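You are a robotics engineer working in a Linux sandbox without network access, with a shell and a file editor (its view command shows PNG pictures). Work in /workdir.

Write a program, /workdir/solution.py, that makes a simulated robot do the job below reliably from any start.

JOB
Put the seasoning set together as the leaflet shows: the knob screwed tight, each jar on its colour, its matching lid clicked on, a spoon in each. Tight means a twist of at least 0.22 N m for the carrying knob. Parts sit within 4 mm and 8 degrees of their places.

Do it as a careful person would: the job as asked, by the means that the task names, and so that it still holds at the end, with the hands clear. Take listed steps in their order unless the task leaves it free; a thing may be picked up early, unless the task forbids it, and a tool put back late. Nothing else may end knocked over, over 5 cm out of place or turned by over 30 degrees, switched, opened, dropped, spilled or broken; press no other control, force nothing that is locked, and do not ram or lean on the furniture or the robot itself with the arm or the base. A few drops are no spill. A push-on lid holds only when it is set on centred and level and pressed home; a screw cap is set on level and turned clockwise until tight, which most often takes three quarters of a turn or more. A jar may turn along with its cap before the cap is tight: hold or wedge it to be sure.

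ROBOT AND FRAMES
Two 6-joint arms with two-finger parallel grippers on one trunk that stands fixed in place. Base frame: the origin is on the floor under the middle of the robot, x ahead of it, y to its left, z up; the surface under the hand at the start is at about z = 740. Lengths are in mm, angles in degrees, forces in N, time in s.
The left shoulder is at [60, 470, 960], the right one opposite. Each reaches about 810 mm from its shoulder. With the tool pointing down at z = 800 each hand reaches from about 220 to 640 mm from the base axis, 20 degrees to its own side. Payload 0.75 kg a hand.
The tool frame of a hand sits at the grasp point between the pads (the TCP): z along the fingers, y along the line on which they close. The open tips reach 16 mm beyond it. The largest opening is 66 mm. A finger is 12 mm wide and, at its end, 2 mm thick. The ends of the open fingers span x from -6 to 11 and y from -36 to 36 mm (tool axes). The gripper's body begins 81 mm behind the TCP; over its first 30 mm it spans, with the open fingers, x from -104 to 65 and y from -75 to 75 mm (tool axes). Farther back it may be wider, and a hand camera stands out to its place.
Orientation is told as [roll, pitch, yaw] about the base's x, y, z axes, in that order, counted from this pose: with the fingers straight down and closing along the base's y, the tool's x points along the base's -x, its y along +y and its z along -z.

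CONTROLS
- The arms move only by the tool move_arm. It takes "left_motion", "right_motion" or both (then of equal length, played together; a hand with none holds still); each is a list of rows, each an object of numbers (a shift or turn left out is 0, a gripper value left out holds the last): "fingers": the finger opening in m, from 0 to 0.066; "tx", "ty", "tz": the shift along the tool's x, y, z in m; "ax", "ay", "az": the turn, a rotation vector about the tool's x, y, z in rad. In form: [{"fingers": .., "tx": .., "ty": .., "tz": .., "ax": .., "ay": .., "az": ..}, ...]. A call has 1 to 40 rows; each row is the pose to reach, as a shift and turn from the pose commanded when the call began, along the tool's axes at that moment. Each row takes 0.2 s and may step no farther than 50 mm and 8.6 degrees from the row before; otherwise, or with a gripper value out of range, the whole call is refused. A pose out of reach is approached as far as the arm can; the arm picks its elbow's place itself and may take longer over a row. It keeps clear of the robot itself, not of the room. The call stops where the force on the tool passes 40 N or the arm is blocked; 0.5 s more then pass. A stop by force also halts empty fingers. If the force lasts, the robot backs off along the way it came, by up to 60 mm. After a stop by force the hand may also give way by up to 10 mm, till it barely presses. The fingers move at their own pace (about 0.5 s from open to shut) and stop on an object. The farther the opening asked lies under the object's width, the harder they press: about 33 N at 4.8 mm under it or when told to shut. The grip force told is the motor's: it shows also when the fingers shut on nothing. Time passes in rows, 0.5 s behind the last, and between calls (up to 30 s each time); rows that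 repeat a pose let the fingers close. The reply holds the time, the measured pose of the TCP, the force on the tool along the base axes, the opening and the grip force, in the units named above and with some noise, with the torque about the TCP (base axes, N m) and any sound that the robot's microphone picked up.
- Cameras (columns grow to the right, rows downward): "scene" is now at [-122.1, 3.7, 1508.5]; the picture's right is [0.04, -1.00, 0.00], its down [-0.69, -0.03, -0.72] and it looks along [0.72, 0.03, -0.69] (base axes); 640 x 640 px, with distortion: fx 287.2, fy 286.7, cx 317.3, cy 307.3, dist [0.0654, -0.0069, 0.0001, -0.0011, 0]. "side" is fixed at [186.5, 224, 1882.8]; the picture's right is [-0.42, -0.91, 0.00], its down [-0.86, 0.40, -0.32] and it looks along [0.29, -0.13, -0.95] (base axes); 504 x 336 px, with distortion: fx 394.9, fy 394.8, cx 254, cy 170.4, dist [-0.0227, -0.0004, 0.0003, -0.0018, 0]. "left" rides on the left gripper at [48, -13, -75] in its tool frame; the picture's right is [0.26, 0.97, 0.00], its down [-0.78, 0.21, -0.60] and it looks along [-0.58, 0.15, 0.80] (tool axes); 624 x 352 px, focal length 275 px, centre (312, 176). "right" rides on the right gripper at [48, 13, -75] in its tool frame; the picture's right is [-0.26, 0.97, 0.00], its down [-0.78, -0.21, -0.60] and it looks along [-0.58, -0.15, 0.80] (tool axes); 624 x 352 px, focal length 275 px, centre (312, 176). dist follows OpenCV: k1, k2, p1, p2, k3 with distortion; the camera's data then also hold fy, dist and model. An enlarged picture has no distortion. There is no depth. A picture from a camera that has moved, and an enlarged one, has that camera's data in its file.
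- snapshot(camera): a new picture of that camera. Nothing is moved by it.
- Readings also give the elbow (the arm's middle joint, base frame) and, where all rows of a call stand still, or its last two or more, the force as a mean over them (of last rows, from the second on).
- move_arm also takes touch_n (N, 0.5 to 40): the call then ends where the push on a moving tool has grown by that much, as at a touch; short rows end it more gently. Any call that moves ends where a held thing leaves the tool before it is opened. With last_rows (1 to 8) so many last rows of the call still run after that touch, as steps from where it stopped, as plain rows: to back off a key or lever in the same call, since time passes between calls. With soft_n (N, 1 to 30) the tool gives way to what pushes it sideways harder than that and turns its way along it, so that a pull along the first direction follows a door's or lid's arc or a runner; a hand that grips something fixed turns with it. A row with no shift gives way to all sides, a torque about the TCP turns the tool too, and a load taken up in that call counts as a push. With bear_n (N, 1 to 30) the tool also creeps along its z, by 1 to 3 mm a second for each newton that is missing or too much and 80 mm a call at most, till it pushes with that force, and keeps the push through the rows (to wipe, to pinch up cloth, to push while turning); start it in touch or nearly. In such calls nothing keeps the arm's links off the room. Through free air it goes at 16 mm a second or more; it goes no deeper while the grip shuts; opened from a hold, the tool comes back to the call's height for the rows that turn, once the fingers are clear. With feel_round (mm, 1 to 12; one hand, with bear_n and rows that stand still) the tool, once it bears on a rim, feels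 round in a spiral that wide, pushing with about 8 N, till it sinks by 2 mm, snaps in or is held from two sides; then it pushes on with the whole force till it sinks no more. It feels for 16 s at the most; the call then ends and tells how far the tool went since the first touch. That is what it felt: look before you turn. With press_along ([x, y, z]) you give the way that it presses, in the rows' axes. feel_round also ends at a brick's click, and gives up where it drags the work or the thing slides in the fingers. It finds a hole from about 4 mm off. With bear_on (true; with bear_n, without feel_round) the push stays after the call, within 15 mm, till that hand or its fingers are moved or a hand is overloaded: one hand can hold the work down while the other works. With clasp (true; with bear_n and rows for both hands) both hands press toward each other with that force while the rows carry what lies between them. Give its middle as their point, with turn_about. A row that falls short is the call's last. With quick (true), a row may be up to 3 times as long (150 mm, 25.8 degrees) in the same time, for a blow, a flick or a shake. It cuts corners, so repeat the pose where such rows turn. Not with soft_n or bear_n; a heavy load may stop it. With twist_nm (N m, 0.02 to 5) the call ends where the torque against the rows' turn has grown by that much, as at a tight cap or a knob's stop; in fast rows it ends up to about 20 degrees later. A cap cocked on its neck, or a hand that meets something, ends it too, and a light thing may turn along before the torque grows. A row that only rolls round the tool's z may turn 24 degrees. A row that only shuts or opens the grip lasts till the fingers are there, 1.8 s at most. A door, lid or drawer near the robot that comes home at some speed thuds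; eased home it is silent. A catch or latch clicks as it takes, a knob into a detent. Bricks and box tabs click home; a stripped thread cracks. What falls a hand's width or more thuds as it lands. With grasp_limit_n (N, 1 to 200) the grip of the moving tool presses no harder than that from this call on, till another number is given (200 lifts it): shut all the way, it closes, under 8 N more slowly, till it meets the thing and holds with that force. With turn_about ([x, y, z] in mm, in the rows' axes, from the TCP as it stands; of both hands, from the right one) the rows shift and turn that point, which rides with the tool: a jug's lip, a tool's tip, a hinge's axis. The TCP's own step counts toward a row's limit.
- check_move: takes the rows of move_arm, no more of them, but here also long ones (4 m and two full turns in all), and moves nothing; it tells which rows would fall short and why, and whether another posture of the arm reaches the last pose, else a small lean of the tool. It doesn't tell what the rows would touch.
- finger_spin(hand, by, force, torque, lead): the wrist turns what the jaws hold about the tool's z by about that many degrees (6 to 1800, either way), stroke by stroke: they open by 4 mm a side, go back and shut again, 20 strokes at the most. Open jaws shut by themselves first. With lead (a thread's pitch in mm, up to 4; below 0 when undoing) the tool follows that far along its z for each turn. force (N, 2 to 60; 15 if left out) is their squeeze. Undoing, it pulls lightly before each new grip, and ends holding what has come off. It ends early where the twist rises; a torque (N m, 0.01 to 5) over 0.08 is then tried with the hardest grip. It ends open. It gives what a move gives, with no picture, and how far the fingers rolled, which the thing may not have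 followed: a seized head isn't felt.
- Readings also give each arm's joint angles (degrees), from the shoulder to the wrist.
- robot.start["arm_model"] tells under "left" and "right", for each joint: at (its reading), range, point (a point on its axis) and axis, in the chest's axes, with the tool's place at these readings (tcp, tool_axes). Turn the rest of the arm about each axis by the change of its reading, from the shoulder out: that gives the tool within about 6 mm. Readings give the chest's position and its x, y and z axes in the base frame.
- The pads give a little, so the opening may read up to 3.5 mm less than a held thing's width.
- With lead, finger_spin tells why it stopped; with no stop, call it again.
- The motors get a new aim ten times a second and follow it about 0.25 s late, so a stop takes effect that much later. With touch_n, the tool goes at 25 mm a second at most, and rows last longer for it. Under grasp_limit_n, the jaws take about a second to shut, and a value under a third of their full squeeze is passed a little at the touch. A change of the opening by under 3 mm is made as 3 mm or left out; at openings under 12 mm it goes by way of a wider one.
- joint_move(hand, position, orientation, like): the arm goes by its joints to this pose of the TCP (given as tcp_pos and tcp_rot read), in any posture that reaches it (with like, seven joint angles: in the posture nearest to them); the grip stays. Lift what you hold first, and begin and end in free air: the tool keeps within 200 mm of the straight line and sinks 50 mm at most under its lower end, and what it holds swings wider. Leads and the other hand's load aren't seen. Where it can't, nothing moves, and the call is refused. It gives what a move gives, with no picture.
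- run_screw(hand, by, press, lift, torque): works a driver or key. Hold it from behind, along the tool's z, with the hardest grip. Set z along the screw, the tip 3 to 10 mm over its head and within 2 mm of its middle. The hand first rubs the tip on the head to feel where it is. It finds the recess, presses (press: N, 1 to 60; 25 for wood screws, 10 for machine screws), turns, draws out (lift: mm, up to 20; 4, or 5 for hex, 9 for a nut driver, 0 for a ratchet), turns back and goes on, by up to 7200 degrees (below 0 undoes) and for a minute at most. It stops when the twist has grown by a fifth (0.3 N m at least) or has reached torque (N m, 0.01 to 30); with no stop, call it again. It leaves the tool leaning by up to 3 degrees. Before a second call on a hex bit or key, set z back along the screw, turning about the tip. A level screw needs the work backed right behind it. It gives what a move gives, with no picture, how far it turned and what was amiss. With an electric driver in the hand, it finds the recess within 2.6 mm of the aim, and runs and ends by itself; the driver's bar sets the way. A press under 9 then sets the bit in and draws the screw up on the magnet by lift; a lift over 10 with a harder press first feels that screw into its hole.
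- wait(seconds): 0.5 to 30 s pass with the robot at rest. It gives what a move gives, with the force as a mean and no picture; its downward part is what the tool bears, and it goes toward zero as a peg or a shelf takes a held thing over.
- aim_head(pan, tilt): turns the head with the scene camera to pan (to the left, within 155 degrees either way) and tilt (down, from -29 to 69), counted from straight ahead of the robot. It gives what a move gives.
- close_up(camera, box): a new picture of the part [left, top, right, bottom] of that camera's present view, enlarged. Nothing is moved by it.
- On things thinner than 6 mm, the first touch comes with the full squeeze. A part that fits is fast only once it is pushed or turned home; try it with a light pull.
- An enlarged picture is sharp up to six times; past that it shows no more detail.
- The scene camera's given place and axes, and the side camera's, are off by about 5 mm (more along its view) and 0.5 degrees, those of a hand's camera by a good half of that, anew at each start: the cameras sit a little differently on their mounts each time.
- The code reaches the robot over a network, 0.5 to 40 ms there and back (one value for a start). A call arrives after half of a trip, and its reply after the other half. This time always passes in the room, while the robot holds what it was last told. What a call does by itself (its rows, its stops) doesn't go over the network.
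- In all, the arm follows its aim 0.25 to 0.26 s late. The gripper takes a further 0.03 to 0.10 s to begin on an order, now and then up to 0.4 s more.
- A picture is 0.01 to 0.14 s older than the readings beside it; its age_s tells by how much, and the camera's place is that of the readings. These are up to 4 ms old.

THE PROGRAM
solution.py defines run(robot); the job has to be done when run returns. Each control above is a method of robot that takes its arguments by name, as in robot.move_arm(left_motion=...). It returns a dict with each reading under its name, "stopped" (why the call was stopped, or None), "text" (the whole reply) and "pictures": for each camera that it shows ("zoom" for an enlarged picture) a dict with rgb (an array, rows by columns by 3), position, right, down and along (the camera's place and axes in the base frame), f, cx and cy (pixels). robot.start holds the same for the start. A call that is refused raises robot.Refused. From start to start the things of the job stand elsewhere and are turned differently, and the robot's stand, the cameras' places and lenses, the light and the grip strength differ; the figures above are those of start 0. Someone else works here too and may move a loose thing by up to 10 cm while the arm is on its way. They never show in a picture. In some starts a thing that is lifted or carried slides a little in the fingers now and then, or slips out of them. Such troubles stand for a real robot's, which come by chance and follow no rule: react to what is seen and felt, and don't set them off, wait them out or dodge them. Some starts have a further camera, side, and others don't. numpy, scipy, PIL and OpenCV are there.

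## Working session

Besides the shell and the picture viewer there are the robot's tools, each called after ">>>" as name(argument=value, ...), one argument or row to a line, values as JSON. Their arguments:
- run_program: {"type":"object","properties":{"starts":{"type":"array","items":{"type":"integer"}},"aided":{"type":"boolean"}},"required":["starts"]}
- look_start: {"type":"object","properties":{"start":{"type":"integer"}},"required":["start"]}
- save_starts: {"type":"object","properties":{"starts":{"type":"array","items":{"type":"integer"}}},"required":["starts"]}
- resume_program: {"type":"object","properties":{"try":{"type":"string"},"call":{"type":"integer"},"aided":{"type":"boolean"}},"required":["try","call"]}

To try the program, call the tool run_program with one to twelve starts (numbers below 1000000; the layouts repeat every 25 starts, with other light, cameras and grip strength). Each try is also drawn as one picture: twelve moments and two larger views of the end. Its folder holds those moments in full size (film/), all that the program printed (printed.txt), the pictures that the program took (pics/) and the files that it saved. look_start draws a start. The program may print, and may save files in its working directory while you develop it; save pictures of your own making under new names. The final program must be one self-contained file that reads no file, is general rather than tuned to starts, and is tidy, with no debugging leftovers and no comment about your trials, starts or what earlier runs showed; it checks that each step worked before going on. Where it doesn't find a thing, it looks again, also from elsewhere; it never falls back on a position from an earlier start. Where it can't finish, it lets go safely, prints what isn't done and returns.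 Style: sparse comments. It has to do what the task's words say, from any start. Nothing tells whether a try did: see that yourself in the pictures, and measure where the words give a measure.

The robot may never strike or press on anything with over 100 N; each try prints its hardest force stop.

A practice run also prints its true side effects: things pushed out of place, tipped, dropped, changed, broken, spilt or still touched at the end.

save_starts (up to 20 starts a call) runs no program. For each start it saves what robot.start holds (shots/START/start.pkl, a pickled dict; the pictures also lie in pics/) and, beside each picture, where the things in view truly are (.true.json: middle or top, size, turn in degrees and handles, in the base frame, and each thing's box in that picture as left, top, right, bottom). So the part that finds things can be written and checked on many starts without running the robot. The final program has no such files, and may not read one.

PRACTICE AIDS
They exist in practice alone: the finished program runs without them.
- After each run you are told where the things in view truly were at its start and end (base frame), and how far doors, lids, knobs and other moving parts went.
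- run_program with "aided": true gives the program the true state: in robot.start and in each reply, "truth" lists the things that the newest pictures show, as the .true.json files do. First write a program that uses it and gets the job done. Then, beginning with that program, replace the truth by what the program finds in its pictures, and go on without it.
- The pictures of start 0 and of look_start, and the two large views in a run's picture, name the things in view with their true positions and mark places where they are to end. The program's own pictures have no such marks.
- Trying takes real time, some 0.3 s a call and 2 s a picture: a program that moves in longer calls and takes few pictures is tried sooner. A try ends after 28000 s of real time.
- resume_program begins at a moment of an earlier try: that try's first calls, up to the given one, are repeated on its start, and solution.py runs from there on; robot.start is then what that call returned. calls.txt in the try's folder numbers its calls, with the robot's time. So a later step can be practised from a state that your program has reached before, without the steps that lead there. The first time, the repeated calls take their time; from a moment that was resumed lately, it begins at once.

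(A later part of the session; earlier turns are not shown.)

```bash
cd /workdir; cat src/60_eyes* src/50_room*
```

```text
# ---------------------------------------------------------------- getting about and keeping track of things

TURNS = np.arange(0, 360, 7.5)


def strain(q, load=0.0):
    """How awkward a posture is. With the elbow nearly straight, friction reads as a large force."""
    return (q[..., 5] / 130) ** 2 + (q[..., 3] / 70) ** 2 + (np.maximum(58 + 50 * load - q[..., 2], 0) / 14) ** 2


class Eyes:
    """Knows where the things and the obstacles are, and moves the hands between them."""

    def __init__(self, robot):
        self.robot = robot
        self.arms = self.left, self.right = Arm(robot, 'left'), Arm(robot, 'right')
        self.left.other, self.right.other = self.right, self.left
        self.things, self.missing, self.wanted, self.head = [], [], (), None
        self.surface, self.clutter = np.zeros(CELLS, np.uint8), np.zeros(CELLS, np.float32)
        self.failures, self.random = 0, np.random.default_rng(0)

    def varied(self, cost):
        """Costs that are shaken more after each failure, so that a new try differs from the last."""
        return cost + min(self.failures, 3) * 1.2 * self.random.random(np.shape(cost))

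    def others(self, thing):
        return [t for t in self.things if t is not thing]

    def holder(self, thing):
        return next((arm for arm in self.arms if arm.tool in thing.chain()), None)

    def heights(self, without=()):
        clouds = [apply(t.world, t.shape.cloud()) for t in self.things if not self.holder(t) and t not in without]
        return np.max([SURROUNDINGS, self.clutter, stamped(np.vstack(clouds + [np.zeros((1, 3))]))], 0)

    def relief(self, without=(), arm=None):
        heights = self.heights(without)
        if arm is not None and not arm.parked:
            heights = np.maximum(heights, grown(stamped(arm.outline(arm.tool.T, arm.width)), 8))
        return Relief(heights)

    def route(self, arm, T, width):
        """The rise, swing and fall that lead to a pose over everything in the way, no higher than needed."""
        relief, ends = self.relief(), np.array([arm.goal, arm.ik(T, 601)])
        poses, routes = arm.fk(ends), []
        for level in [*np.arange(poses[:, 2, 3].min(), 1100, 15), 1100, 1150]:
            rise, fall = ([q] + (arm.straight(q, pose((*P[:2, 3], level), P[:3, :3])) if level > P[2, 3] + 1 else [])
                          for q, P in zip(ends, poses))
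            swing = arm.swing(rise[-1], fall[-1])
            points = arm.outline(arm.fk(np.linspace(rise[-1], fall[-1], 2 * len(swing))), width)
            if relief.open(points).all() or level >= 1100:
                gaps = arm.other.gap(np.concatenate([arm.outline(arm.fk(np.array(rise + fall)), width), points]))
                routes.append((gaps.min() - min(gaps[0], gaps[len(rise)]), gaps.min(), rise[1:], swing, fall[-2::-1]))
                if routes[-1][0] > -3:
                    break
        loss, gap, *parts = max(routes, key=lambda r: r[0])
        if loss < -3 and gap < 15:
            raise Mishap(f'the {arm.other.side} arm is in the way')
        return parts

    def travel(self, arm, T, width=None):
        rise, swing, fall = self.route(arm, T, max(arm.width, width or 0))
        arm.bias = np.zeros(6)
        if not arm.synced or width is not None and abs(width - arm.width) > 2:
            arm.follow(rise)
            rise = []
        if not arm.synced:
            arm.sync()
        arm.follow(rise + swing + fall, width)
        if norm(arm.miss()) > 11 + 20 * arm.load:
            arm.resume()
            raise Mishap(f'the {arm.side} arm did not arrive')

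    def park(self, *arms):
        for arm in sorted(arms, key=lambda a: -a.tool.pos[2]):
            if not arm.parked:
                self.travel(arm, pose((300, 560 * arm.sign, 1040), TOOL_DOWN), None if arm.held else WIDE)
                arm.parked = True

    def viewpoints(self, arm, point, distance, tilts, spins=(0,)):
        """Poses from which the hand camera sees the point clear of the fingers, and their costs."""
        spot = apply(arm.camera.T, distance * unit((0, -0.33, 1)))
        grid = np.array(list(itertools.product(TURNS[::2], tilts, spins)), float)
        R = rot(2, grid[:, 0]) @ rot(1, 180 - grid[:, 1]) @ rot(2, grid[:, 2])
        poses = pose(point - R @ spot, R)
        poses = poses[arm.reaches(poses)]
        poses = poses[self.relief(arm=arm.other).open(arm.outline(poses, WIDE))]
        return poses, strain(arm.ik(poses))

    def overview(self):
        """The whole work area, joined from enlarged pictures of the head camera."""
        self.park(*self.arms)
        if self.head is None:
            self.robot.aim_head(pan=0, tilt=45)
            picture = self.robot.snapshot(camera='scene')['pictures']['scene']
            self.head = Frame(camera_pose(picture))
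            view = View(picture, self.head)
            uv = view.project(list(itertools.product((185, 810), (-590, 620), (TABLE, TABLE + 110))))
            lo, hi, side = np.maximum(uv.min(0), 0), np.minimum(uv.max(0), view.size), round(view.f / 2)
            columns, rows = (np.linspace(a, b - side, int(np.ceil((b - a - 8) / (side - 8)))) for a, b in zip(lo, hi))
            self.tiles = [[int(x), int(y), int(x) + side, int(y) + side] for x in columns for y in rows]
        tiles = [self.robot.close_up(camera='scene', box=box)['pictures']['zoom'] for box in self.tiles]
        return View(mosaic(tiles), self.head, [TRUNK])

    def group(self, thing):
        """The thing and all that it carries."""
        return [t for t in self.things if thing in t.chain()]

    def lose(self, thing):
        for each in self.group(thing):
            each.attach(None)
            each.doubtful = True
            self.things.remove(each)
            self.missing.append(each)

    def take_stock(self, view, needed=FOUND):
        """Searches the view for all that is missing."""
        absent = set()
        for thing in list(self.missing):
            last = thing.T
            score = 0 if thing.name in absent else search([view], thing, self.things)
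            if score > needed - 0.07 * min(self.failures, 3) * (thing in self.wanted):
                self.missing.remove(thing)
                self.things.append(thing)
                if not thing.doubtful:
                    self.clutter = unexplained(self.clutter, [thing])
                thing.doubtful |= score < SURE or thing.upright == (thing.kind == 'spoon')
                self.note('found ' + thing.name, view, [Outline(view, thing, self.things)], thing.middle.round())
            else:
                thing.T = last
                absent.add(thing.name)

    def track(self, view, thing):
        """Follows a large thing, with all that it carries, that may have been pushed some way."""
        last, results = thing.T, []
        for turn, radius in [(0, 8)] + [(turn, 120) for turn in (0, 9, -9, 18, -18, 27, -27, 36, -36)]:
            thing.T = last @ flat(0, 0, turn, 0)
            for shift in (radius, 4):
                outlines, _ = fit([(view, self.group(thing), shift)], {thing: freedom((shift, shift, 0.5), (0.2, 0.2, 3))}, self.things)
            results.append((support(outlines), thing.T))
            if results[-1][0] > 0.6:
                break
        thing.T = max(results, key=lambda r: r[0])[1]

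    def survey(self):
        """Checks from the head that the loose things are where they were, and searches for those that are not."""
        view = self.overview()
        for thing in [t for t in self.things if t.parent is None]:
            last = thing.T
            if thing.kind in ('stand', 'rack', 'peg board'):
                self.track(view, thing)
            elif view.visible(apply(last, thing.shape.cloud(6.0)), self.others(thing)).mean() > 0.75:
                if refine([view], thing, self.others(thing)) < FOUND - 0.05:
                    thing.T = last
                    self.lose(thing)
        self.take_stock(view)
        return view

    def hunt(self, things, overview, enough=any):
        """Searches with the hand cameras until enough of the things turn up, first where the head cannot see."""
        near = (grown(self.surface, 15) > 0) & (grown(self.heights(), 0) < 30)
        spots = GRID[::10, ::10][near[::10, ::10]] + 12 * UP
        spots = spots[np.all((spots[:, :2] > AREA[0]) & (spots[:, :2] < AREA[1]), 1)]
        worth = np.where(overview.visible(spots, self.things, -8.0), 0.01, 1.0)
        for thing in things:
            worth += 0.3 * (norm(spots - thing.middle) < 110)
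        close = norm(spots[:, None] - spots) < 90
        for _ in range(14):
            if enough(thing in self.things for thing in things):
                return
            i = np.argmax((close @ worth) * (worth > 0.3 * worth.max()))
            arm = min(self.arms, key=lambda a: a.radial(spots[i]))
            self.park(arm.other)
            poses, cost = self.viewpoints(arm, spots[i], 260, (0, 15, 30, 45), (-60, 0, 60))
            poses, cost = poses[np.argsort(cost)[:70]], np.sort(cost)[:70]
            seen = [view.visible(spots[close[i]], self.things, -4.0) & view.inside(view.project(spots[close[i]]), 30)
                    for view in map(arm.view_from, poses)]
            if seen:
                best = np.argmax(np.dot(seen, worth[close[i]]) / (1 + 0.05 * cost))
                self.travel(arm, poses[best], WIDE)
                self.take_stock(arm.still(), FOUND + 0.05)
                worth[np.flatnonzero(close[i])[seen[best]]] *= 0.01
            worth[close[i]] *= 0.5

    def look_at(self, arm, thing, near=np.zeros((0, 4, 4))):
        """Brings the hand's camera to see the thing: from one of the near poses if they will do, else from a new side."""
        near = near[arm.reaches(near)]
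        near = near[self.relief(arm=arm.other).open(arm.outline(near, WIDE))]
        poses, cost = self.viewpoints(arm, thing.middle, 210, (0, 15, 30, 45, 55), (-60, 0, 60))
        cost += 7 + 3 * poses[:, 2, 2] + 6 * ramp(norm((poses @ arm.camera.T)[:, :3, 3] - arm.camera.pos), 170, 60)
        best = np.argsort(cost)[:40]
        poses, cost = np.concatenate([near, poses[best]]), np.r_[0.1 * np.arange(len(near)), cost[best]]
        if not len(poses):
            raise Mishap(f'the {arm.side} hand cannot get a view of the {thing.name}')
        points = apply(thing.world, thing.shape.cloud(thing.shape.radius / 3))
        seen = [(view.visible(points, self.others(thing), -1.0) & view.inside(view.project(points), 12)).mean()
                for view in map(arm.view_from, poses)]
        self.travel(arm, poses[np.argmin(self.varied(cost) + 14 * ramp(np.array(seen), 0.8, 0))], WIDE)

    def examine(self, thing):
        """Settles how a thing rests by looking at it closely from two sides."""
        arm, views = min(self.arms, key=lambda a: a.radial(thing.pos)), []
        self.park(arm.other)
        for _ in range(2):
            self.look_at(arm, thing)
            views.append(arm.still())
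        if self.failures:
            self.clutter = carve(self.clutter, views, self.things)
        last, thing.doubtful = thing.T, False
        score = settle(views, thing, self.others(thing))
        for view in views:  #!
            self.note('examine ' + thing.name, view, [Outline(view, thing, self.things)], round(score, 2), thing.middle.round(), thing.axis.round(2))
        if score < FOUND:
            thing.T = last
            thing.not_at.append(thing.middle)
            self.lose(thing)
            raise Mishap(f'the {thing.name} is not where it seemed to be')

    def locate(self, *things):
        """One of these things, searched for if need be."""
        if not any(thing in self.things for thing in things):
            self.wanted = things
            self.hunt(things, self.survey())
        found = [thing for thing in things if thing in self.things]
        if not found:
            raise Mishap(f'the {things[0].name} is nowhere to be seen')
        return found

    def calibrate_camera(self, arm):
        """Finds where the camera sits on the hand from the look of the open fingers."""
        picture = self.robot.close_up(camera=arm.side, box=[170, 50, 454, 210])['pictures']['zoom']
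        results = []
        for depth in (0, -3.5, 3.5, -7, 7):
            arm.camera.T = arm.mount @ pose((0, 0, depth))
            outlines, _ = fit([(View(picture, arm.camera), list(arm.fingers.values()), 6)],
                              {arm.camera: freedom((2.5, 2.5, 3.5), 0.2)})
            results.append((support(outlines), arm.camera.T))
        arm.camera.T = max(results, key=lambda r: r[0])[1]

    def solve_offsets(self, sightings, overview):
        """Finds the joints' offsets from where the tools were seen to be, and shifts the scene to suit."""
        centre = flat(500, 0)
        prior = np.r_[np.tile((1, 1, 1, 3, 3, 3), 2), 10, 10, 1]

        def shift(x):
            return centre @ flat(*x[12:], 0) @ inv(centre)

        def misfit(x):
            rows = [x / prior]
            for arm, reading, view, whiten in sightings:
                tool = arm.fk(reading + (x[:6] if arm is self.left else x[6:12]))
                rows.append(whiten @ to_twist(inv(shift(x) @ view.camera.parent.T) @ tool))
            return np.concatenate(rows)

        x = least_squares(misfit, np.zeros(15), loss='soft_l1', f_scale=2).x
        for frame in self.things + [overview.camera] + [s[2].camera.parent for s in sightings]:
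            frame.T = shift(x) @ frame.T
        self.left.adjust(x[:6])
        self.right.adjust(x[6:12])

    def calibrate_arms(self, stand, overview):
        """Looks at the things from several postures to learn the joints' offsets; returns the views."""
        sightings = []
        for arm in self.arms:
            self.park(arm.other)
            marks = sorted((t for t in self.things if t.kind in ('lid', 'guard', 'rack')), key=lambda t: arm.radial(t.pos))
            poses, first = [], []
            for mark in [stand] + marks[:3 if arm is self.right else 2]:
                found, cost = self.viewpoints(arm, mark.pos + 25 * UP, 270, (0, 15, 30, 45), (-70, 0, 70))
                cost += 3 * (found[:, 2, 3] < TABLE + POST_TOP + 15)
                poses += list(found[np.argsort(cost)][np.sort(cost) < 3])
                first = first or len(poses)
            q, chosen = arm.ik(np.array(poses)) * (2, 1.5, 1.5, 1, 1, 0.7), [0]
            while len(chosen) < 7:
                chosen.append(np.argmax(norm(q[:first if len(chosen) < 4 else None, None] - q[chosen]).min(1)))
            for k, i in enumerate(chosen[:2] + sorted(chosen[2:], key=lambda i: q[i, 5] * np.sign(-q[chosen[1], 5]))):
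                with contextlib.suppress(Mishap):
                    self.travel(arm, poses[i], WIDE)
                view = arm.still()
                tool, bodies = view.camera.parent, [stand] if k < 2 else self.things
                for radius in (50 if k < 2 else 20, 0):
                    outlines, spread = fit([(view, bodies, radius)], {tool: freedom(8, 3)}, self.things)
                self.note('calibrate', view, outlines)
                if support(outlines) > 0.5:
                    whiten = np.linalg.inv(np.linalg.cholesky(2 * spread[tool] + freedom(0.8, 0.2) ** 2))
                    sightings.append((arm, arm.q - arm.offset, view, whiten))
                    self.solve_offsets(sightings, overview)
            if sum(s[0] is arm for s in sightings) < 5:
                raise Mishap(f'the things do not look right from the {arm.side} hand')
        views = [s[2] for s in sightings]
        fit([(view, self.things, 0) for view in views + [overview]],
            {self.head: freedom(4, 0.4), **{t: t.resting(3) for t in self.things}, **{v.camera.parent: freedom(2, 0.5) for v in views}})
        self.solve_offsets(sightings, overview)
        return views


# ---------------------------------------------------------------- room to move in

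CELL, CORNER, CELLS = 2.0, np.array([60.0, -800.0]), (440, 800)
MARGINS, TALLEST = np.array([0, 2, 4, 8, 12, 18, 26]), 250
GRID = np.dstack([CORNER + CELL * np.indices(CELLS).transpose(1, 2, 0), np.full(CELLS, TABLE)])
TRUNK = Frame(pose(), None, Shape().box((-200, -600, 700), (140, 600, 912)))
SURROUNDINGS = (200 * ((GRID[..., 0] > 820) | (np.abs(GRID[..., 1]) > 720)) + 175 * (GRID[..., 0] < 144)).astype(np.float32)


def cells(points):
    index = ((points[..., :2] - CORNER) / CELL + 0.5).astype(int)
    return np.clip(index[..., 0], 0, CELLS[0] - 1), np.clip(index[..., 1], 0, CELLS[1] - 1)


def grown(image, radius):
    size = 2 * int(round(radius)) + 1
    return cv2.dilate(image, cv2.getStructuringElement(cv2.MORPH_ELLIPSE, (size, size)))


def stamped(points):
    heights = np.zeros(CELLS, np.float32)
    np.maximum.at(heights, cells(points), (points[:, 2] - TABLE).astype(np.float32))
    return cv2.morphologyEx(heights, cv2.MORPH_CLOSE, np.ones((3, 3)))


def bare_table(view):
    """The largest table-coloured part of the picture that no sharp edge divides."""
    contrast = np.sqrt(blur(view.tensor[..., 0] + view.tensor[..., 2], 1.2))
    table = np.uint8((view.colours['table'] > 0.5) & (contrast < 0.012 + 1.5 * np.median(contrast)))
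    _, labels, stats, _ = cv2.connectedComponentsWithStats(cv2.erode(table, np.ones((5, 5))))
    return grown(np.float32(labels == np.argmax(np.r_[0, stats[1:, cv2.CC_STAT_AREA]])), 5)


def unexplained(clutter, things):
    """The clutter without the patches that lie close round these things."""
    count, patches = cv2.connectedComponents(np.uint8(clutter > 0))
    near = grown(stamped(np.vstack([apply(t.world, t.shape.cloud()) for t in things])), 20) > 0
    return clutter * np.isin(patches, [k for k in range(1, count) if near[patches == k].mean() < 0.85])


def empty(views, points):
    """Whether bare table shows through the points in any of the views."""
    return np.any([(sample(bare_table(v), v.project(points)) > 0.8) & ((points - v.camera.pos) @ v.camera.axis > 20)
                   for v in views], 0)


def carve(clutter, views, things):
    """Lowers the clutter to the greatest heights that the views allow."""
    heights, levels = clutter[::2, ::2].copy(), np.arange(0, TALLEST + 1, 10)
    odd = heights > 0
    above = empty(views, GRID[::2, ::2][odd][:, None] + levels[:, None] * UP)
    heights[odd] = np.minimum(heights[odd], np.where(above.any(1), levels[above.argmax(1)], TALLEST))
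    heights *= cv2.morphologyEx(np.uint8(heights > 0), cv2.MORPH_OPEN, np.ones((7, 7)))
    return unexplained(np.kron(heights, np.ones((2, 2), np.float32)), things)


def map_table(overview, views, things):
    """The table's extent, and the heights of the unknown things on it."""
    points, double = GRID[::2, ::2], np.ones((2, 2), np.uint8)
    bare = empty([overview], points)
    surface = cv2.fillConvexPoly(np.uint8(bare), cv2.convexHull(np.argwhere(bare)[:, ::-1].astype(np.int32)), 1)
    odd = (sample(overview.colours['clear'], overview.project(points)) > 0.9) & ~bare
    odd &= cv2.erode(surface, np.ones((5, 5))) > 0
    odd[odd] = overview.visible(points[odd], things, -9.0, glass=False)
    return np.kron(surface, double), carve(np.kron(np.float32(TALLEST * odd), double), [overview, *views], things)


class Relief:
    """Heights above the table, grown by each of the margins. All below them counts as solid."""

    def __init__(self, heights):
        self.heights, layers = heights, []
        for margin, step in zip(MARGINS, np.diff(MARGINS, prepend=0)):
            heights = grown(heights, step / CELL)
            layers.append(np.where(heights > 0, heights + 0.8 * margin, 1.0) + TABLE)
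        self.layers = np.stack(layers, -1).astype(np.float32)

    def open(self, points):
        """Whether the points keep well away from everything, the table included."""
        return (self.clearance(points) >= 18) & (points[..., 2].min(-1) > TABLE + 17)

    def clearance(self, points):
        """The largest margin that each set of points keeps; below zero for a collision."""
        kept = (points[..., 2:] > self.layers[cells(points)]).all(-2).sum(-1)
        return np.r_[-5, MARGINS][kept]
```

```bash
cd /workdir; cat src/70_hands*
```

```text
# ---------------------------------------------------------------- picking and placing

STEEP = (0, 10, 20, 28, -10, -20, -30)
TILTS = STEEP + (36, 42, 46, 49, 52, -42, -49)
UNDER = tuple(range(90, 271, 10))
ASKEW = tuple(sign * tilt for tilt in range(46, 157, 5) for sign in (1, -1))
SPOON_GRIPS = {'stem': ASKEW, 'cornered stem': ASKEW, 'spoon': ASKEW}
Goal = collections.namedtuple('Goal', 'poses costs hovers')
Plan = collections.namedtuple('Plan', 'cost arm grip grasp')


def grasps(grip, tilts):
    """Tool poses in a part's frame, by tilt from its axis and by turn about it. The guard's hub holds in eight turns."""
    height, depth = GRIPS[grip][:2]
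    R = rot(2, TURNS[3::6] if grip == 'guard' else TURNS) @ rot(1, 180 - np.asarray(tilts, float)[:, None])
    return pose(UP * height - R @ (0 if grip == 'knob' else 3, 0, 16 - depth), R)


def opening(grip, share=1.0):
    return min(GRIPS[grip][2] + share * GRIPS[grip][3], WIDE)


def crowding(clearance):
    return np.interp(clearance, (-5, 0, 2, 4, 8, 12, 18, 26), (np.inf, 40, 12, 5, 2, 0.8, 0.3, 0))


def corners(thing):
    return apply(thing.world, list(itertools.product(*zip(thing.shape.lo, thing.shape.hi))))


class Hands(Eyes):
    """What the two arms do with single things."""

    reserved = np.zeros(CELLS, bool)

    def rate(self, arm, poses, width, relief, via=(), load=0.0):
        """The cost of each pose: infinite if it, or one on the way to it, is out of reach or blocked."""
        cost = np.full(poses.shape[:-2], np.inf)
        able = np.all([arm.reaches(T) for T in (poses, *via)], 0)
        if able.any():
            cost[able] = crowding(relief.clearance(arm.outline(poses[able], width, False)))
            cost[able] += sum(strain(arm.ik(T[able]), load) for T in (poses, *via)) / 1.5
        return cost

    def rate_take(self, arm, thing, grip, G, relief):
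        T = thing.world @ G
        cost = self.rate(arm, T, opening(grip), relief, [shifted(T, 30 * UP)], WEIGHTS.get(grip, 0))
        cost += 2 * ~arm.reaches(backed(T, 70)) + 5 * (grip == 'spoon' and not thing.upright) + 6 * (grip == 'cornered stem')
        return cost + (np.arccos(np.clip(-T[..., 2, 2], -1, 1)) / DEG / 30) ** 2 + (T[..., 2, 1] / 0.25) ** 2

    def rate_put(self, arm, goal, grip, G, relief):
        G = G[..., None, :, :]
        cost = self.rate(arm, goal.poses @ G, opening(grip, 0.6), relief, [goal.hovers @ G], WEIGHTS.get(grip, 0))
        return goal.costs + cost + (np.maximum(62 - arm.ik(goal.hovers @ G)[..., 2], 0) / 8) ** 2

    def around(self, thing):
        """What is in the way of taking a thing; after some failures the fingers may brush it."""
        return Relief(cv2.erode(self.heights([thing]), None, iterations=min(self.failures // 2, 2)))

    def plan(self, thing, goal, arms, grips):
        """The best arm and grasp for bringing a thing to the goal, if there is any."""
        relief, best = self.around(thing), None
        for arm, (grip, tilts) in itertools.product(arms, grips.items()):
            G = grasps(grip, tilts)
            cost = self.varied(self.rate_take(arm, thing, grip, G, relief))
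            keep = np.isfinite(cost) & (cost.argsort(1).argsort(1) < max(2, 500 // len(goal.poses) if goal else 1))
            keep &= cost < cost.min() + 15
            G, cost = G[keep], cost[keep]
            if len(G) and goal:
                cost += self.rate_put(arm, goal, grip, G, relief).min(1)
            if len(G) and cost.min() < (best.cost if best else np.inf):
                best = Plan(cost.min(), arm, grip, G[np.argmin(cost)])
        return best

    def choose(self, arm, goal):
        """Which of the goal's poses suits the thing as it is held."""
        cost = self.rate_put(arm, goal, arm.hold, inv(arm.held.T), self.relief())
        if not np.isfinite(cost.min()):
            raise Mishap(f'there is no room to put the {arm.held.name} down')
        return np.argmin(cost)

    def room(self, without):
        """For each cell, the distance to the nearest obstacle or to the table's edge."""
        free = (self.heights(without) == 0) & ~self.reserved & (grown(1 - self.surface, 4) == 0)
        return cv2.distanceTransform(np.uint8(free), cv2.DIST_L2, 5) * CELL

    def free_places(self, thing, arm, user):
        """Places on the table where one arm can put the thing so that the user can take it well."""
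        spots, room = GRID[::4, ::4].reshape(-1, 3), self.room(self.group(thing))
        spare = room[cells(spots)] - (40 if thing.kind == 'spoon' else thing.shape.hi[0])
        cost = np.interp(spare, (8, 15, 25, 45), (np.inf, 6, 2.5, 0)) + 0.002 * norm(spots - thing.pos)
        cost += (np.maximum(user.radial(spots) - 490, 0) / 60) ** 2 + (np.maximum(300 - spots[:, 0], 0) / 40) ** 2
        cost += (np.maximum(arm.radial(spots) - 600, 0) / 50) ** 2 + (np.maximum(300 - user.radial(spots), 0) / 30) ** 2
        cost[(arm.radial(spots) > 700) | (norm(spots - thing.pos) < 30 * (thing.parent is None))] = np.inf
        stances = thing.stances()[1][::2] if thing.kind == 'spoon' else flat(0, 0, TURNS[::2], 0)
        poses, costs = [], []
        for _ in range(6):
            i = np.argmin(cost)
            poses += list(shifted(stances, spots[i]))
            costs += [cost[i]] * len(stances)
            cost[norm(spots - spots[i]) < 45] = np.inf
        poses = np.array(poses)
        spare = room[cells(apply(poses, thing.shape.cloud(10.0)))].min(1)
        return Goal(poses, costs + crowding(spare - 3), shifted(poses, 25 * UP))

    def sight(self, arm, thing, shift):
        """Measures a thing on the table, and its neighbours, from where the hand is."""
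        view, last = arm.view(), thing.T
        outlines, _ = fit([(view, [thing], 2 * shift)], {thing: thing.resting(shift)}, self.things)
        self.note('sight ' + thing.name, view, outlines, (thing.T - last)[:3, 3].round(1))
        if support(outlines) < 0.42:
            thing.T = last
            if thing.kind != 'stand':
                self.lose(thing)
            raise Mishap(f'the {thing.name} is not where it was')
        for other in self.others(thing) if shift > 5 else ():
            last = other.T
            if other.parent is None and norm(other.middle - thing.middle) < 70 + other.shape.radius:
                if refine([view], other, self.others(other), 5) < FOUND + 0.1:
                    other.T = last

    def play(self, arm, amount):
        """How the held thing may have moved between the fingers."""
        thing = arm.held
        basis = freedom((amount, 0.25, amount), (0.3, amount, 0.3 + amount / 4))
        return thing.unturned(adjoint(inv(thing.T) @ pose((3, 0, 10))) @ basis)

    def holds(self, arm):
        return abs(arm.width - GRIPS[arm.hold][2] + 1.2) < (2.4 if 'stem' in arm.hold else 3.5)

    def check_hold(self, arm):
        """Makes sure that the thing is still in the fingers, and sees whether it has slid."""
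        thing, before = arm.held, arm.held.T.copy()
        if not self.holds(arm):
            raise Mishap(f'the {thing.name} is not in the hand')
        view = arm.view()
        outlines, _ = fit([(view, [thing], 9)], {thing: self.play(arm, 4)}, self.things)
        slid = to_twist(inv(before) @ thing.T)
        self.note('hold ' + thing.name, view, outlines, slid)
        if norm(slid[:3]) < 3 and norm(slid[3:]) < 3 * DEG:
            thing.T = before
            fit([(view, [thing], 0)], {thing: self.play(arm, 0.8)}, self.things)

    def close_on(self, arm, thing, grip, G):
        """Goes the last stretch to the grasp and shuts the fingers."""
        arm.trim()
        T = thing.world @ G
        arm.move(T, 12)
        miss = (inv(arm.tool.T) @ T)[:3, 3]
        arm.grip(0)
        arm.hold = grip
        self.note('gripped', None, None, thing.name, arm.width, miss.round(1))
        if not self.holds(arm):
            arm.grip(opening(grip))
            arm.move(backed(T, 30), 15)
            thing.doubtful = True
            raise Mishap(f'the fingers missed the {thing.name}')
        return shifted(inv(G), miss * (1, 0, 1))

    def pull(self, arm, thing):
        """The freest way to slide a heavy thing in to where the shoulder can lift it."""
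        turns, heights = np.arange(-40, 41, 10.0), self.heights(self.group(thing))
        inward = unit((arm.shoulder - thing.pos) * (1, 1, 0)) * max(arm.radial(thing.pos) - 625, 0)
        ways = rot(2, turns) @ inward / np.cos(turns * DEG)[:, None]
        room = cv2.distanceTransform(np.uint8(heights == 0), cv2.DIST_L2, 5) * CELL
        spare = np.minimum(room[cells(apply(thing.world, thing.shape.cloud(10.0)) + ways[:, None])], 12)
        return ways[np.argmax(spare.min(1) + 10 * spare.mean(1) - np.abs(turns) / 20)]

    def pick(self, thing, plan):
        """Looks at the thing and lifts it as planned. Does nothing more if the look shows the plan to be poor."""
        _, arm, grip, G = plan
        self.park(arm.other)
        before = self.rate_take(arm, thing, grip, G, self.around(thing))
        self.look_at(arm, thing, np.array([shifted(backed(thing.world @ G, back), UP * rise)
                                           for rise in (0, 25, 50, 80) for back in (70, 100, 130, 40, 10)]))
        self.sight(arm, thing, 10)
        if self.rate_take(arm, thing, grip, G, self.around(thing)) > before + 6:
            return False
        T = thing.world @ G
        self.travel(arm, backed(T, 35) if arm.reaches(backed(T, 35)) else shifted(T, 30 * UP), opening(grip))
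        if 'stem' not in grip:
            self.sight(arm, thing, 3)
        thing.T = self.close_on(arm, thing, grip, G)
        thing.parent, arm.held, arm.load = arm.tool, thing, WEIGHTS.get(grip, 0)
        arm.lift(25, aside=self.pull(arm, thing) if grip == 'stand' else 0)
        self.check_hold(arm)
        return True

    def release(self, arm, parent=None):
        thing, arm.load = arm.held, 0
        arm.rest()
        thing.attach(parent)
        arm.held = None
        arm.grip(opening(arm.hold, 0.6))

    def stand_off(self, arm, T):
        """A pose straight behind this one from which the hand can travel, clear of the other arm."""
        poses = np.array([backed(T, back) for back in range(70, 161, 30)])
        return poses[np.argmax(arm.other.gap(arm.outline(poses, WIDE)))]

    def plan_handover(self, giver, goal):
        """Where the giver should hold the thing out, and how the other hand should take it for the goal."""
        thing, taker, grip = giver.held, giver.other, giver.held.kind
        G = grasps(grip, (0,) if grip == 'knob' else TILTS if grip == 'spoon' else STEEP)[:, ::2].reshape(-1, 4, 4)
        giving = cKDTree(apply(inv(thing.T), gripper_points(opening(giver.hold, 0.6))))
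        gap = giving.query(apply(G, gripper_points(opening(grip))))[0].min(1)
        cost = crowding(gap - 3) + (np.arccos(-G[:, 2, 2].clip(-1, 1)) / DEG / 25) ** 2
        G, cost = G[np.argsort(cost)[:60]], np.sort(cost)[:60]
        cost += self.rate_put(taker, goal, grip, G, self.relief()).min(1)
        grid = np.array(list(itertools.product(TURNS[::2], range(15, 100, 20), TURNS[::2])), float)
        R = rot(2, grid[:, 0]) @ rot(1, 180 - grid[:, 1]) @ rot(2, grid[:, 2])
        offers = pose(np.array(list(itertools.product((340, 420), (-60, 0, 60), (1010, 1060))), float)[:, None], R).reshape(-1, 4, 4)
        offers = offers[giver.reaches(offers) & giver.reaches(backed(offers, 160))]

        def awkward(arm, T):
            return strain(arm.ik(T)) + 12 * np.maximum(arm.sign * T[..., 1, 2] + 0.3, 0)

        offers = offers[np.argsort(awkward(giver, offers))[:2500]]
        takes = (offers @ thing.T)[:, None] @ G
        cost = cost + awkward(giver, offers)[:, None] + awkward(taker, takes) + 4 * np.maximum(takes[..., 2, 2] + 0.3, 0)
        cost[~(taker.reaches(takes) & taker.reaches(backed(takes, 160)))] = np.inf
        i, k = np.unravel_index(np.argmin(self.varied(cost)), cost.shape)
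        self.note('handover', None, None, thing.name, cost[i, k].round(1), offers[i][:3, 2:].T.round(2).tolist(), takes[i, k][:3, 2].round(2), G[k][:3, 2].round(2))
        if not np.isfinite(cost[i, k]):
            raise Mishap(f'the {thing.name} cannot be passed to the other hand')
        return offers[i], G[k]

    def hand_over(self, giver, goal):
        thing, taker = giver.held, giver.other
        offer, G = self.plan_handover(giver, goal)
        self.travel(giver, offer)
        self.check_hold(giver)
        self.travel(taker, self.stand_off(taker, thing.world @ G), WIDE)
        for back, width in ((60, WIDE), (28, opening(thing.kind))):
            taker.move(backed(thing.world @ G, back), 15, width)
            view = taker.view()
            view.blockers = list(taker.fingers.values())
            outlines, _ = fit([(view, [thing, *giver.fingers.values()], back / 5)],
                              {giver.tool: freedom(back / 15, 0.7), thing: self.play(giver, 0.7)}, giver.body)
            self.note('take ' + thing.name, view, outlines, to_twist(inv(giver.fk(giver.q)) @ giver.tool.T))
        grasped = self.close_on(taker, thing, thing.kind, G)
        self.release(giver, taker.tool)
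        thing.T, taker.held, taker.load = grasped, thing, WEIGHTS.get(thing.kind, 0)
        giver.move(self.stand_off(giver, giver.fk(giver.goal)), 20)
        self.park(giver)
        self.check_hold(taker)
        return taker

    def set_down(self, arm, goal):
        thing, target = arm.held, goal.poses[self.choose(arm, goal)]
        self.travel(arm, shifted(target @ inv(thing.T), 22 * UP))
        self.check_hold(arm)
        arm.trim()
        arm.move(shifted(target @ inv(thing.T), -2 * UP), 8)
        self.release(arm)
        thing.T = shifted(target, (thing.pos - target[:3, 3]) * (1, 1, 0))
        arm.lift(25)

    def relocate(self, thing, user, depth=0):
        """Puts the thing where the user can take it easily, standing it up if it has fallen over."""
        for _ in range(3):
            self.make_sure_of(thing)
            goals = {arm: self.free_places(thing, arm, user) for arm in self.arms}
            grips = SPOON_GRIPS if thing.kind == 'spoon' else {thing.kind: TILTS}
            plans = [p for arm, goal in goals.items() if (p := self.plan(thing, goal, [arm], grips))]
            if not thing.upright and thing.kind != 'spoon' and (p := self.plan(thing, None, self.arms, {thing.kind + ' foot': UNDER})):
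                plans.append(p._replace(cost=p.cost + 20))
            if not plans:
                break
            plan = min(plans, key=lambda p: p.cost)
            self.note('relocate', None, None, thing.name, plan.arm.side, plan.grip, round(plan.cost, 1))
            if self.pick(thing, plan):
                arm = plan.arm if plan.grip in grips else self.hand_over(plan.arm, goals[plan.arm.other])
                return self.set_down(arm, goals[arm])
        near = [t for t in self.others(thing) if t.parent is None and t.kind not in PERIODS and norm(t.middle - thing.middle) < 130]
        if depth or not near or not self.failures:
            thing.doubtful = True
            raise Mishap(f'the {thing.name} cannot be taken where it is')
        other = min(near, key=lambda t: self.varied(norm(t.middle - thing.middle) / 10 - t.shape.hi[2] / 10))
        self.relocate(other, min(self.arms, key=lambda a: a.radial(other.pos)), 1)

    def make_sure_of(self, thing):
        self.locate(thing)
        if thing.doubtful and thing.kind not in PERIODS:
            self.examine(thing)

    def fetch(self, thing, goal, arms, tilts, limit=14):
        """Gets the thing into one of these hands, held so that it can go to the goal."""
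        for moves in range(6):
            if self.holder(thing):
                return self.holder(thing)
            self.make_sure_of(thing)
            plan = self.plan(thing, goal, arms, {thing.kind: tilts})
            self.note('fetch', None, None, thing.name, plan and (plan.arm.side, round(float(plan.cost), 1), plan.grasp[:3, 2].round(2)))
            lying_spoon = thing.kind == 'spoon' and not thing.upright
            if plan and plan.cost < limit + 8 * moves:
                self.pick(thing, plan)
            elif lying_spoon and (plan := self.plan(thing, None, [a.other for a in arms], SPOON_GRIPS)):
                self.note('for handover', None, None, plan.arm.side, plan.grip, round(float(plan.cost), 1), (thing.world @ plan.grasp)[:3, 2].round(2))
                if self.pick(thing, plan):
                    self.hand_over(plan.arm, goal)
            else:
                user = min(arms, key=lambda a: a.radial(thing.pos))
                self.relocate(thing, user.other if thing.kind == 'spoon' else user)
        raise Mishap(f'there is no good way to take the {thing.name}')
```

```bash
cd /workdir; cat src/40_arm* src/35_search*
```

```text
# ---------------------------------------------------------------- the arms

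UPPER_ARM, FOREARM, HAND, ELBOW_BEND = 305.9, 300.0, 199.7, 11.31
LOWEST, HIGHEST = np.array([[-100, -98, 28, -125, 11, -168], [100, 68.5, 165, 125, 121, 168]], float)
SAG = np.array([0, 0.118, 0.086, 0.6, 0.38, 0])           # degrees per N m of the arm's own weight
GIVE = np.array([0, 0.27, 0.25, 2.0, 1.0, 0])             # degrees per N m of a load
FRICTION = np.array([0.13, 0.65, 0.33, 0.1, 0.15, 0.18])  # degrees by which a joint trails its aim
TOOL_DOWN = np.diag([-1.0, 1.0, -1.0])
WIDE = 66.0


class Mishap(Exception):
    """A step that did not work and may be tried again."""


def eased(count):
    """Fractions of a way that start and end gently, about `count` at full pace."""
    steps = np.ones(int(np.ceil(max(count - 1, 0))) + 2)
    steps[[0, -1]] = 0.6, 0.4
    return np.cumsum(steps) / steps.sum()


def gripper_points(width):
    return np.vstack([PALM.cloud(10.0)] + [FINGERS[s].cloud(6.0) + (0, s * width / 2, 0) for s in FINGERS])


class Arm:
    """One arm. Its joints q are the true ones: the readings plus calibrated offsets."""

    def __init__(self, robot, side):
        self.robot, self.side, self.sign = robot, side, 1 if side == 'left' else -1
        self.shoulder = np.array([60, 470 * self.sign, 960.0])
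        self.offset, self.bias, self.way, self.load = np.zeros(6), np.zeros(6), np.zeros(6), 0.0
        self.tool, self.held, self.hold, self.parked, self.clicked = Frame(pose()), None, None, False, False
        self.fingers = {s: Frame(pose(), self.tool, FINGERS[s]) for s in FINGERS}
        self.body = [Frame(pose(), self.tool, PALM), *self.fingers.values()]
        self.read(robot.start)
        self.mount = inv(self.tool.T) @ camera_pose(robot.start['pictures'][side])
        self.camera = Frame(self.mount.copy(), self.tool)
        self.resume()

    def links(self, q):
        """The tool's pose, the joints' axes, the wrist and the elbow."""
        A = rot(2, q[..., 0])
        B = A @ rot(1, q[..., 1] + q[..., 2])
        C = B @ rot(2, q[..., 3])
        R = C @ rot(1, q[..., 4]) @ rot(2, q[..., 5])
        elbow = self.shoulder + (A @ rot(1, q[..., 1] + ELBOW_BEND))[..., 2] * UPPER_ARM
        wrist = elbow + B[..., 2] * FOREARM
        axes = A[..., 2], A[..., 1], A[..., 1], B[..., 2], C[..., 1], R[..., 2]
        return pose(wrist + R[..., 2] * HAND, R), axes, wrist, elbow

    def radial(self, points):
        return norm((points - self.shoulder)[..., :2])

    def fk(self, q):
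        return self.links(q)[0]

    def ik(self, T, stretch=605.5):
        R = T[..., :3, :3]
        w = T[..., :3, 3] - R[..., 2] * HAND - self.shoulder
        d = np.clip(norm(w), np.abs(w[..., 2]) + 20, stretch)
        bend = np.arccos(np.clip((d * d - UPPER_ARM ** 2 - FOREARM ** 2) / (2 * UPPER_ARM * FOREARM), -1, 1))
        lean = np.arccos(w[..., 2] / d) - np.arctan2(FOREARM * np.sin(bend), UPPER_ARM + FOREARM * np.cos(bend))
        M = (rot(2, heading(w)) @ rot(1, (lean + bend) / DEG)).swapaxes(-1, -2) @ R
        return np.stack([heading(w), lean / DEG - ELBOW_BEND, bend / DEG + ELBOW_BEND, heading(M[..., 2]),
                         np.arccos(np.clip(M[..., 2, 2], -1, 1)) / DEG,
                         np.arctan2(M[..., 2, 1], -M[..., 2, 0]) / DEG], -1)

    def reaches(self, T):
        q, wrist = self.ik(T), apply(T, (0, 0, -HAND))
        clear_of_head = (wrist[..., 0] > 170) | (self.sign * wrist[..., 1] > 300)
        return np.all((q > LOWEST) & (q < HIGHEST), -1) & clear_of_head

    def droop(self, q):
        T, axes, wrist, elbow = self.links(q)
        pivots = self.shoulder, self.shoulder, elbow, wrist, wrist, wrist

        def torques(point):
            return np.array([np.cross(UP, point - pivot) @ axis for pivot, axis in zip(pivots, axes)]) * 9.81e-3

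        own = 0.9 * (torques(elbow) + torques(wrist)) * (0, 1, 1, 0, 0, 0) + 0.8 * torques(apply(T, (-8, 0, -100)))
        return SAG * own + GIVE * self.load * torques(T[:3, 3])

    def read(self, reply):
        roll, pitch, yaw = reply[self.side + '_tcp_rot']
        reading = pose(reply[self.side + '_tcp_pos'], rot(2, yaw) @ rot(1, pitch) @ rot(0, roll) @ TOOL_DOWN)
        self.q = self.ik(reading, 605.9) + self.offset
        self.tool.T = self.fk(self.q)
        self.width, self.twist = reply[self.side + '_gripper_width'], -reading[:3, 2] @ reply[self.side + '_ft_torque']
        self.clicked |= any(sound in str(reply.get('heard')) for sound in ('click', 'snap'))
        for s, finger in self.fingers.items():
            finger.T = pose((0, s * self.width / 2, 0))
        return reply

    def adjust(self, offset):
        change, self.offset = offset - self.offset, offset
        self.q, self.goal, self.wish = self.q + change, self.goal + change, self.wish + change
        self.tool.T = self.fk(self.q)

    def aim_for(self, q):
        return self.fk(q - self.offset - self.droop(q) + FRICTION * self.way + self.bias)

    def resume(self):
        """Takes up from where the arm stands, after a call that left its command unknown."""
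        self.goal, self.wish, self.synced = self.q, self.q + self.bias, False
        self.aim = self.aim_for(self.q)

    def sync(self):
        """Makes the robot's commanded pose known again by an absolute move."""
        aim = self.aim_for(self.goal)
        turn = Rotation.from_matrix(aim[:3, :3] @ TOOL_DOWN).as_euler('xyz', degrees=True)
        like = np.insert(self.goal * [-self.sign, 1, 1, -self.sign, 1, -self.sign], 2, 0)
        try:
            self.read(self.robot.joint_move(hand=self.side, position=aim[:3, 3].tolist(), orientation=turn.tolist(),
                                            like=like.tolist()))
            self.aim, self.synced = aim, True
        except self.robot.Refused:
            pass

    def send(self, aims, width=None, **options):
        rows = []
        for aim in aims:
            twist = to_twist(inv(self.aim) @ aim) * [1e-3, 1e-3, 1e-3, 1, 1, 1]
            rows.append(dict(zip(('tx', 'ty', 'tz', 'ax', 'ay', 'az'), twist.tolist())))
            if width is not None:
                rows[-1]['fingers'] = float(np.clip(width, 0, WIDE)) / 1000
        reply = self.read(self.robot.move_arm(**{self.side + '_motion': rows}, **options))
        self.aim, self.parked = aims[-1], False
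        if reply['stopped']:
            self.load = max(self.load, 0)
            self.resume()
        return reply

    def follow(self, path, width=None):
        """Runs through joint positions, aiming so as to make up for sag and friction."""
        aims = [self.aim]
        for q in path:
            change = q + self.bias - self.wish
            self.way = np.where(np.abs(change) > 0.015, np.sign(change), self.way)
            self.goal, self.wish, last = q, q + self.bias, aims[-1]
            step = to_twist(inv(last) @ self.aim_for(q))
            parts = int(max(norm(step[:3]) / 48, norm(step[3:]) / DEG / 8.3)) + 1
            aims += [last @ from_twist(step * (k + 1) / parts) for k in range(parts)]
        aims = aims[1:]
        while aims:
            count = next((k for k, aim in enumerate(aims[:40]) if norm(to_twist(inv(self.aim) @ aim)[3:]) > 2.7), 40)
            stopped = self.send(aims[:count], width)['stopped']
            if stopped or norm((self.aim_for(self.q) - self.aim)[:3, 3]) > 25:
                self.resume()
                self.sync()
                raise Mishap(f'the {self.side} arm did not get through: {stopped or "it fell short"}')
            aims = aims[count:]

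    def straight(self, q, end, pace=30.0):
        """Joint positions that lead the tool from q to a pose in a straight line."""
        start = self.fk(q)
        step = to_twist(inv(start) @ end)
        count = max(norm(step[:3]) / pace, norm(step[3:]) / DEG / (pace / 5))
        path = self.ik(np.array([start @ from_twist(step * s) for s in eased(count)]), 601)
        return list(np.clip(q + wrap(path - q), LOWEST - (9, 1, 9, 40, 99, 2), HIGHEST + (9, 1, 9, 40, 0, 2)))

    def swing(self, a, b):
        """Joint positions from a to b, each joint at an even pace."""
        poses = self.fk(np.linspace(a, b, 13))
        steps = np.array([to_twist(inv(p) @ r) for p, r in zip(poses, poses[1:])])
        count = 12 * max(norm(steps[:, :3]).max() / 42, norm(steps[:, 3:]).max() / DEG / 7.5, abs(b[2] - a[2]) / 100)
        return [a + (b - a) * s for s in eased(count * (1 + 3 * self.load))]

    def move(self, T, pace=30.0, width=None):
        self.follow(self.straight(self.goal, T, pace), width)

    def lift(self, by, pace=15.0, aside=0):
        self.move(shifted(self.fk(self.goal), by * UP + aside), pace)

    def roll(self, to, pace, **options):
        """Turns the last joint alone to that angle; tells why it stopped, if it did."""
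        turn = to - self.goal[5]
        aims = self.aim @ flat(0, 0, turn * eased(abs(turn) / pace), 0)
        self.goal, self.wish = self.goal + np.eye(6)[5] * turn, self.wish + np.eye(6)[5] * turn
        return self.send(aims, **options)['stopped']

    def press(self, force):
        """Pushes straight down by aiming beyond the goal as far as that force would bend the arm."""
        start, end, aims = self.load, -force / 9.81, []
        for self.load in start + (end - start) * eased(3 * abs(end - start)):
            aims.append(self.aim_for(self.goal))
        return self.send(aims)['stopped']

    def miss(self, point=(0, 0, 10)):
        return apply(self.tool.T, point) - apply(self.fk(self.goal), point)

    def trim(self, point=(0, 0, 10), gain=0.7):
        """Lets waist, shoulder and wrist make up, in the next move, for what the point now misses."""
        joints = [0, 1, 4]
        nudged = apply(self.fk(self.goal + np.eye(6)[joints]), point) - apply(self.fk(self.goal), point)
        change = np.linalg.solve(nudged @ nudged.T + 0.3 * np.eye(3), nudged @ -np.maximum(self.miss(point), (-9, -9, -3)))
        self.bias[joints] += np.clip(gain * change, -1.5, 1.5)

    def rest(self):
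        """Stops pressing: aims at where the tool is."""
        self.goal, self.wish, self.way = self.q, self.q + self.bias, np.zeros(6)
        self.follow([self.goal])

    def grip(self, width):
        self.send([self.aim], width)
        for _ in range(3):
            before = self.width
            if abs(before - width) < 2.5:
                break
            self.send([self.aim])
            if abs(self.width - before) < 0.4:
                break

    def view(self, points=None, zoom=2.5):
        """A picture from the hand camera, enlarged round the points if any are given."""
        if points is None:
            picture = self.robot.snapshot(camera=self.side)['pictures'][self.side]
        else:
            P = apply(inv(self.camera.world), points)
            box = crop(P[:, :2] / np.maximum(P[:, 2:], 20) * 275 + (312, 176), (624, 352), zoom)
            picture = self.robot.close_up(camera=self.side, box=box)['pictures']['zoom']
        return View(picture, self.camera, [*self.fingers.values(), *self.other.body])

    def view_from(self, T, picture=None):
        """A view that stays where it is, with the tool at T; blank if no picture is given."""
        tool = Frame(T.copy())
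        picture = picture or {'rgb': np.zeros((352, 624, 3)), 'f': 275, 'cx': 312, 'cy': 176}
        return View(picture, Frame(self.camera.T, tool), [Frame(f.T, tool, f.shape) for f in self.fingers.values()])

    def still(self):
        picture = self.view().picture
        return self.view_from(self.tool.T, picture)

    def outline(self, T, width, held=True):
        """Points on the gripper, the forearm and what is held, for these tool poses."""
        parts = [gripper_points(width)]
        if held and self.held:
            parts.append(apply(self.held.T, self.held.shape.cloud(7.0)))
        _, _, wrist, elbow = self.links(self.ik(T))
        line = wrist[..., None, :] + (elbow - wrist)[..., None, :] * np.linspace(0, 1, 16)[:, None]
        forearm = [line + corner for corner in itertools.product((-25, 25), (-25, 25), (-40, 30))]
        return np.concatenate([apply(T, np.vstack(parts)), line - 40 * UP] + forearm, -2)

    def gap(self, points):
        """How near each set of points comes to this arm, up to 40 mm."""
        tree = cKDTree(self.outline(self.tool.T, self.width))
        return np.minimum(tree.query(points, distance_upper_bound=40)[0].min(-1), 40)


# ---------------------------------------------------------------- finding things

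AREA = np.array([[170.0, -590.0], [790.0, 610.0]])
FOUND, SURE = 0.44, 0.6


def shown(views, colour, points, others=(), alike=()):
    """The share of the points that show the colour, of those not behind the others nor before what is alike."""
    found = seen = 0
    for view in views:
        uv, sight = view.project(points), 1
        if others:
            sight = view.visible(points, others, -1.0) & view.visible(view.on_level(uv, TABLE), alike, -1.5)
        found = found + (sample(view.colours[colour], uv) * sight).sum(-1)
        seen = seen + (sample(view.colours['clear'], uv) * sight).sum(-1)
    return found / (seen + 0.15 * points.shape[-2])


def likeness(views, thing, T, others=()):
    """How much more the thing's colours show on it than round it, were it at T."""
    total = 0
    for colour, shape in thing.looks.items():
        core, halo = (apply(T, points) for points in shape.core_and_halo())
        alike = [o for o in others if colour in o.looks or colour in COLOURS and o.kind == 'stand']
        total = total + shown(views, colour, core, others, alike) - 0.7 * shown(views, colour, halo, others, alike)
    return total / len(thing.looks)


def overlap(thing, others):
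    """How deep the thing reaches into any of the others."""
    points = apply(thing.world, thing.shape.cloud(max(thing.shape.radius / 8, 2.0)))
    return -min([0.0] + [o.shape.distance(apply(inv(o.world), points)).min() for o in others
                         if norm(o.middle - thing.middle) < o.shape.radius + thing.shape.radius])


def refine(views, thing, others, shift=8.0, turn=None):
    """Fits a thing to the views, resting unless a turn is given; tells how well its edges and colours then agree."""
    views = [v for v in views if sample(v.colours['clear'], v.project(apply(thing.world, thing.shape.cloud(15.0)))).any()]
    free = {v.camera.parent: freedom(2.5, 0.1) for v in views[1:]}
    free[thing] = thing.unturned(adjoint(pose(thing.shape.middle)) @ freedom(shift, turn)) if turn else thing.resting(shift)
    outlines, _ = fit([(v, [thing], shift) for v in views], free, others)
    faint = 0.75 if thing.kind == 'jar' else 1
    return float(np.sqrt(support(outlines) * max(likeness(views, thing, thing.world, others), 0) / faint))


def candidates(views, thing, stances, spots, step, others):
    """The few poses of the thing, in these stances on these spots, that its colours speak for most."""
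    thing.T = stances[0]
    colour, shape = next(iter(thing.looks.items()))
    stances = shifted(stances, -apply(stances, shape.middle) * (1, 1, 0))
    probes = apply(stances[::len(stances) // 3 + 2], shape.core_and_halo()[0][:8])
    spots = spots[np.max([shown(views, colour, points + spots[:, None]) for points in probes], 0) > 0.2]
    poses = shifted(stances[:, None], spots)
    scores, poses = np.concatenate([likeness(views, thing, row) for row in poses]), poses.reshape(-1, 4, 4)
    marks = apply(poses, thing.shape.middle + np.outer((-0.3, 0.3), UP) * thing.shape.hi[2]).reshape(-1, 6)
    rough = []
    for _ in range(60):
        if scores.max(initial=0) < 0.1:
            break
        i = np.argmax(scores)
        scores[norm(marks - marks[i]) < 4 * step] = 0
        thing.T = poses[i]
        if overlap(thing, others) < 4 + step / 2 and all(norm(thing.middle - p) > 25 for p in thing.not_at):
            rough.append((likeness(views, thing, thing.T, others), thing.T))
    rough.sort(key=lambda r: -r[0])
    return [T for score, T in rough[:5] if score > max(0.7 * rough[0][0], 0.05)]


def search(views, thing, others):
    """Looks for the thing all over the table; leaves it at the best match and tells how good that is."""
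    step = max(3.0, thing.shape.radius / 14)
    spots = np.stack(np.meshgrid(*(np.arange(a, b, step) for a, b in AREA.T), [TABLE]), -1).reshape(-1, 3)
    for board in others:
        if board.kind in ('peg board', 'stand', 'guard') and thing.kind not in PERIODS:
            hi = board.shape.boxes[0][1]
            spots[np.all(np.abs(apply(inv(board.world), spots)[:, :2]) < hi[:2], 1), 2] = board.pos[2] + hi[2]
    best = 0.0, thing.T
    for way, stances in enumerate(thing.stances()):
        usual = way == 0 or thing.kind == 'spoon'
        for thing.T in candidates(views, thing, stances, spots, step, others) if usual or best[0] < SURE else ():
            score = refine(views, thing, others, 1.5 * step) * (1 if usual else 0.85)
            if score > best[0] and overlap(thing, others) < 5:
                best = score, thing.T
    score, thing.T = best
    return score


def settle(views, thing, others):
    """Finds how a thing near its supposed place stands, lies or leans; tells how good the match is."""
    stable, k = np.concatenate(thing.stances())[:, :3, :3], np.arange(201)
    turns = np.concatenate([stable, rot(2, 137.5 * k) @ rot(1, np.arccos(1 - k / 100) / DEG)])
    poses, each = pose(thing.middle, turns) @ pose(-thing.shape.middle), np.arange(len(turns))
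    steps, rim = np.array(list(itertools.product((0, -1, 1), repeat=3))), thing.shape.cloud(6.0)
    for size in (16, 12, 8, 6, 4, 2, 2):
        trials, thing.T = shifted(poses[:, None], size * steps), poses[-1]
        sunk = TABLE - apply(poses, rim)[..., 2].min(1, keepdims=True) - size * steps[:, 2]
        scores = likeness(views, thing, trials) - 0.03 * np.maximum(sunk - 2, 0) - 0.001 * np.abs(sunk)
        poses, scores = trials[each, scores.argmax(1)], scores.max(1)
    tool, results = views[1].camera.parent, []
    last, scores[0] = tool.T, 1
    for k in range(30):
        among = (each < len(stable)) == (k < 18)
        i = np.argmax(np.where(among, scores, -2))
        if scores[i] > -1:
            thing.T, tool.T = poses[i], last
            scores[among & (angle_between(turns[:, :, 2], thing.axis) < 22)] = -1
            for shift in (5, 2):
                score = refine(views, thing, others, shift, 2 * shift)
            sunk = TABLE - apply(thing.T, rim)[:, 2].min()
            leaning = np.abs(np.arccos(stable[:, 2, 2]) / DEG - angle_between(thing.axis, UP)).min() > 10
            score -= 0.02 * max(sunk - 4, 0) + 0.02 * max(overlap(thing, others) - 4, 0) + 0.06 * leaning
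            score += 0.04 * thing.upright - 0.003 * np.clip(-sunk - 8, 0, 20)
            results.append((score, thing.T))
    score, thing.T = max(results, key=lambda r: r[0])
    if thing.axis[2] > 0.98 and thing.pos[2] < TABLE + 4 and thing.kind != 'spoon':
        thing.T = flat(*thing.middle[:2])
    return score
```

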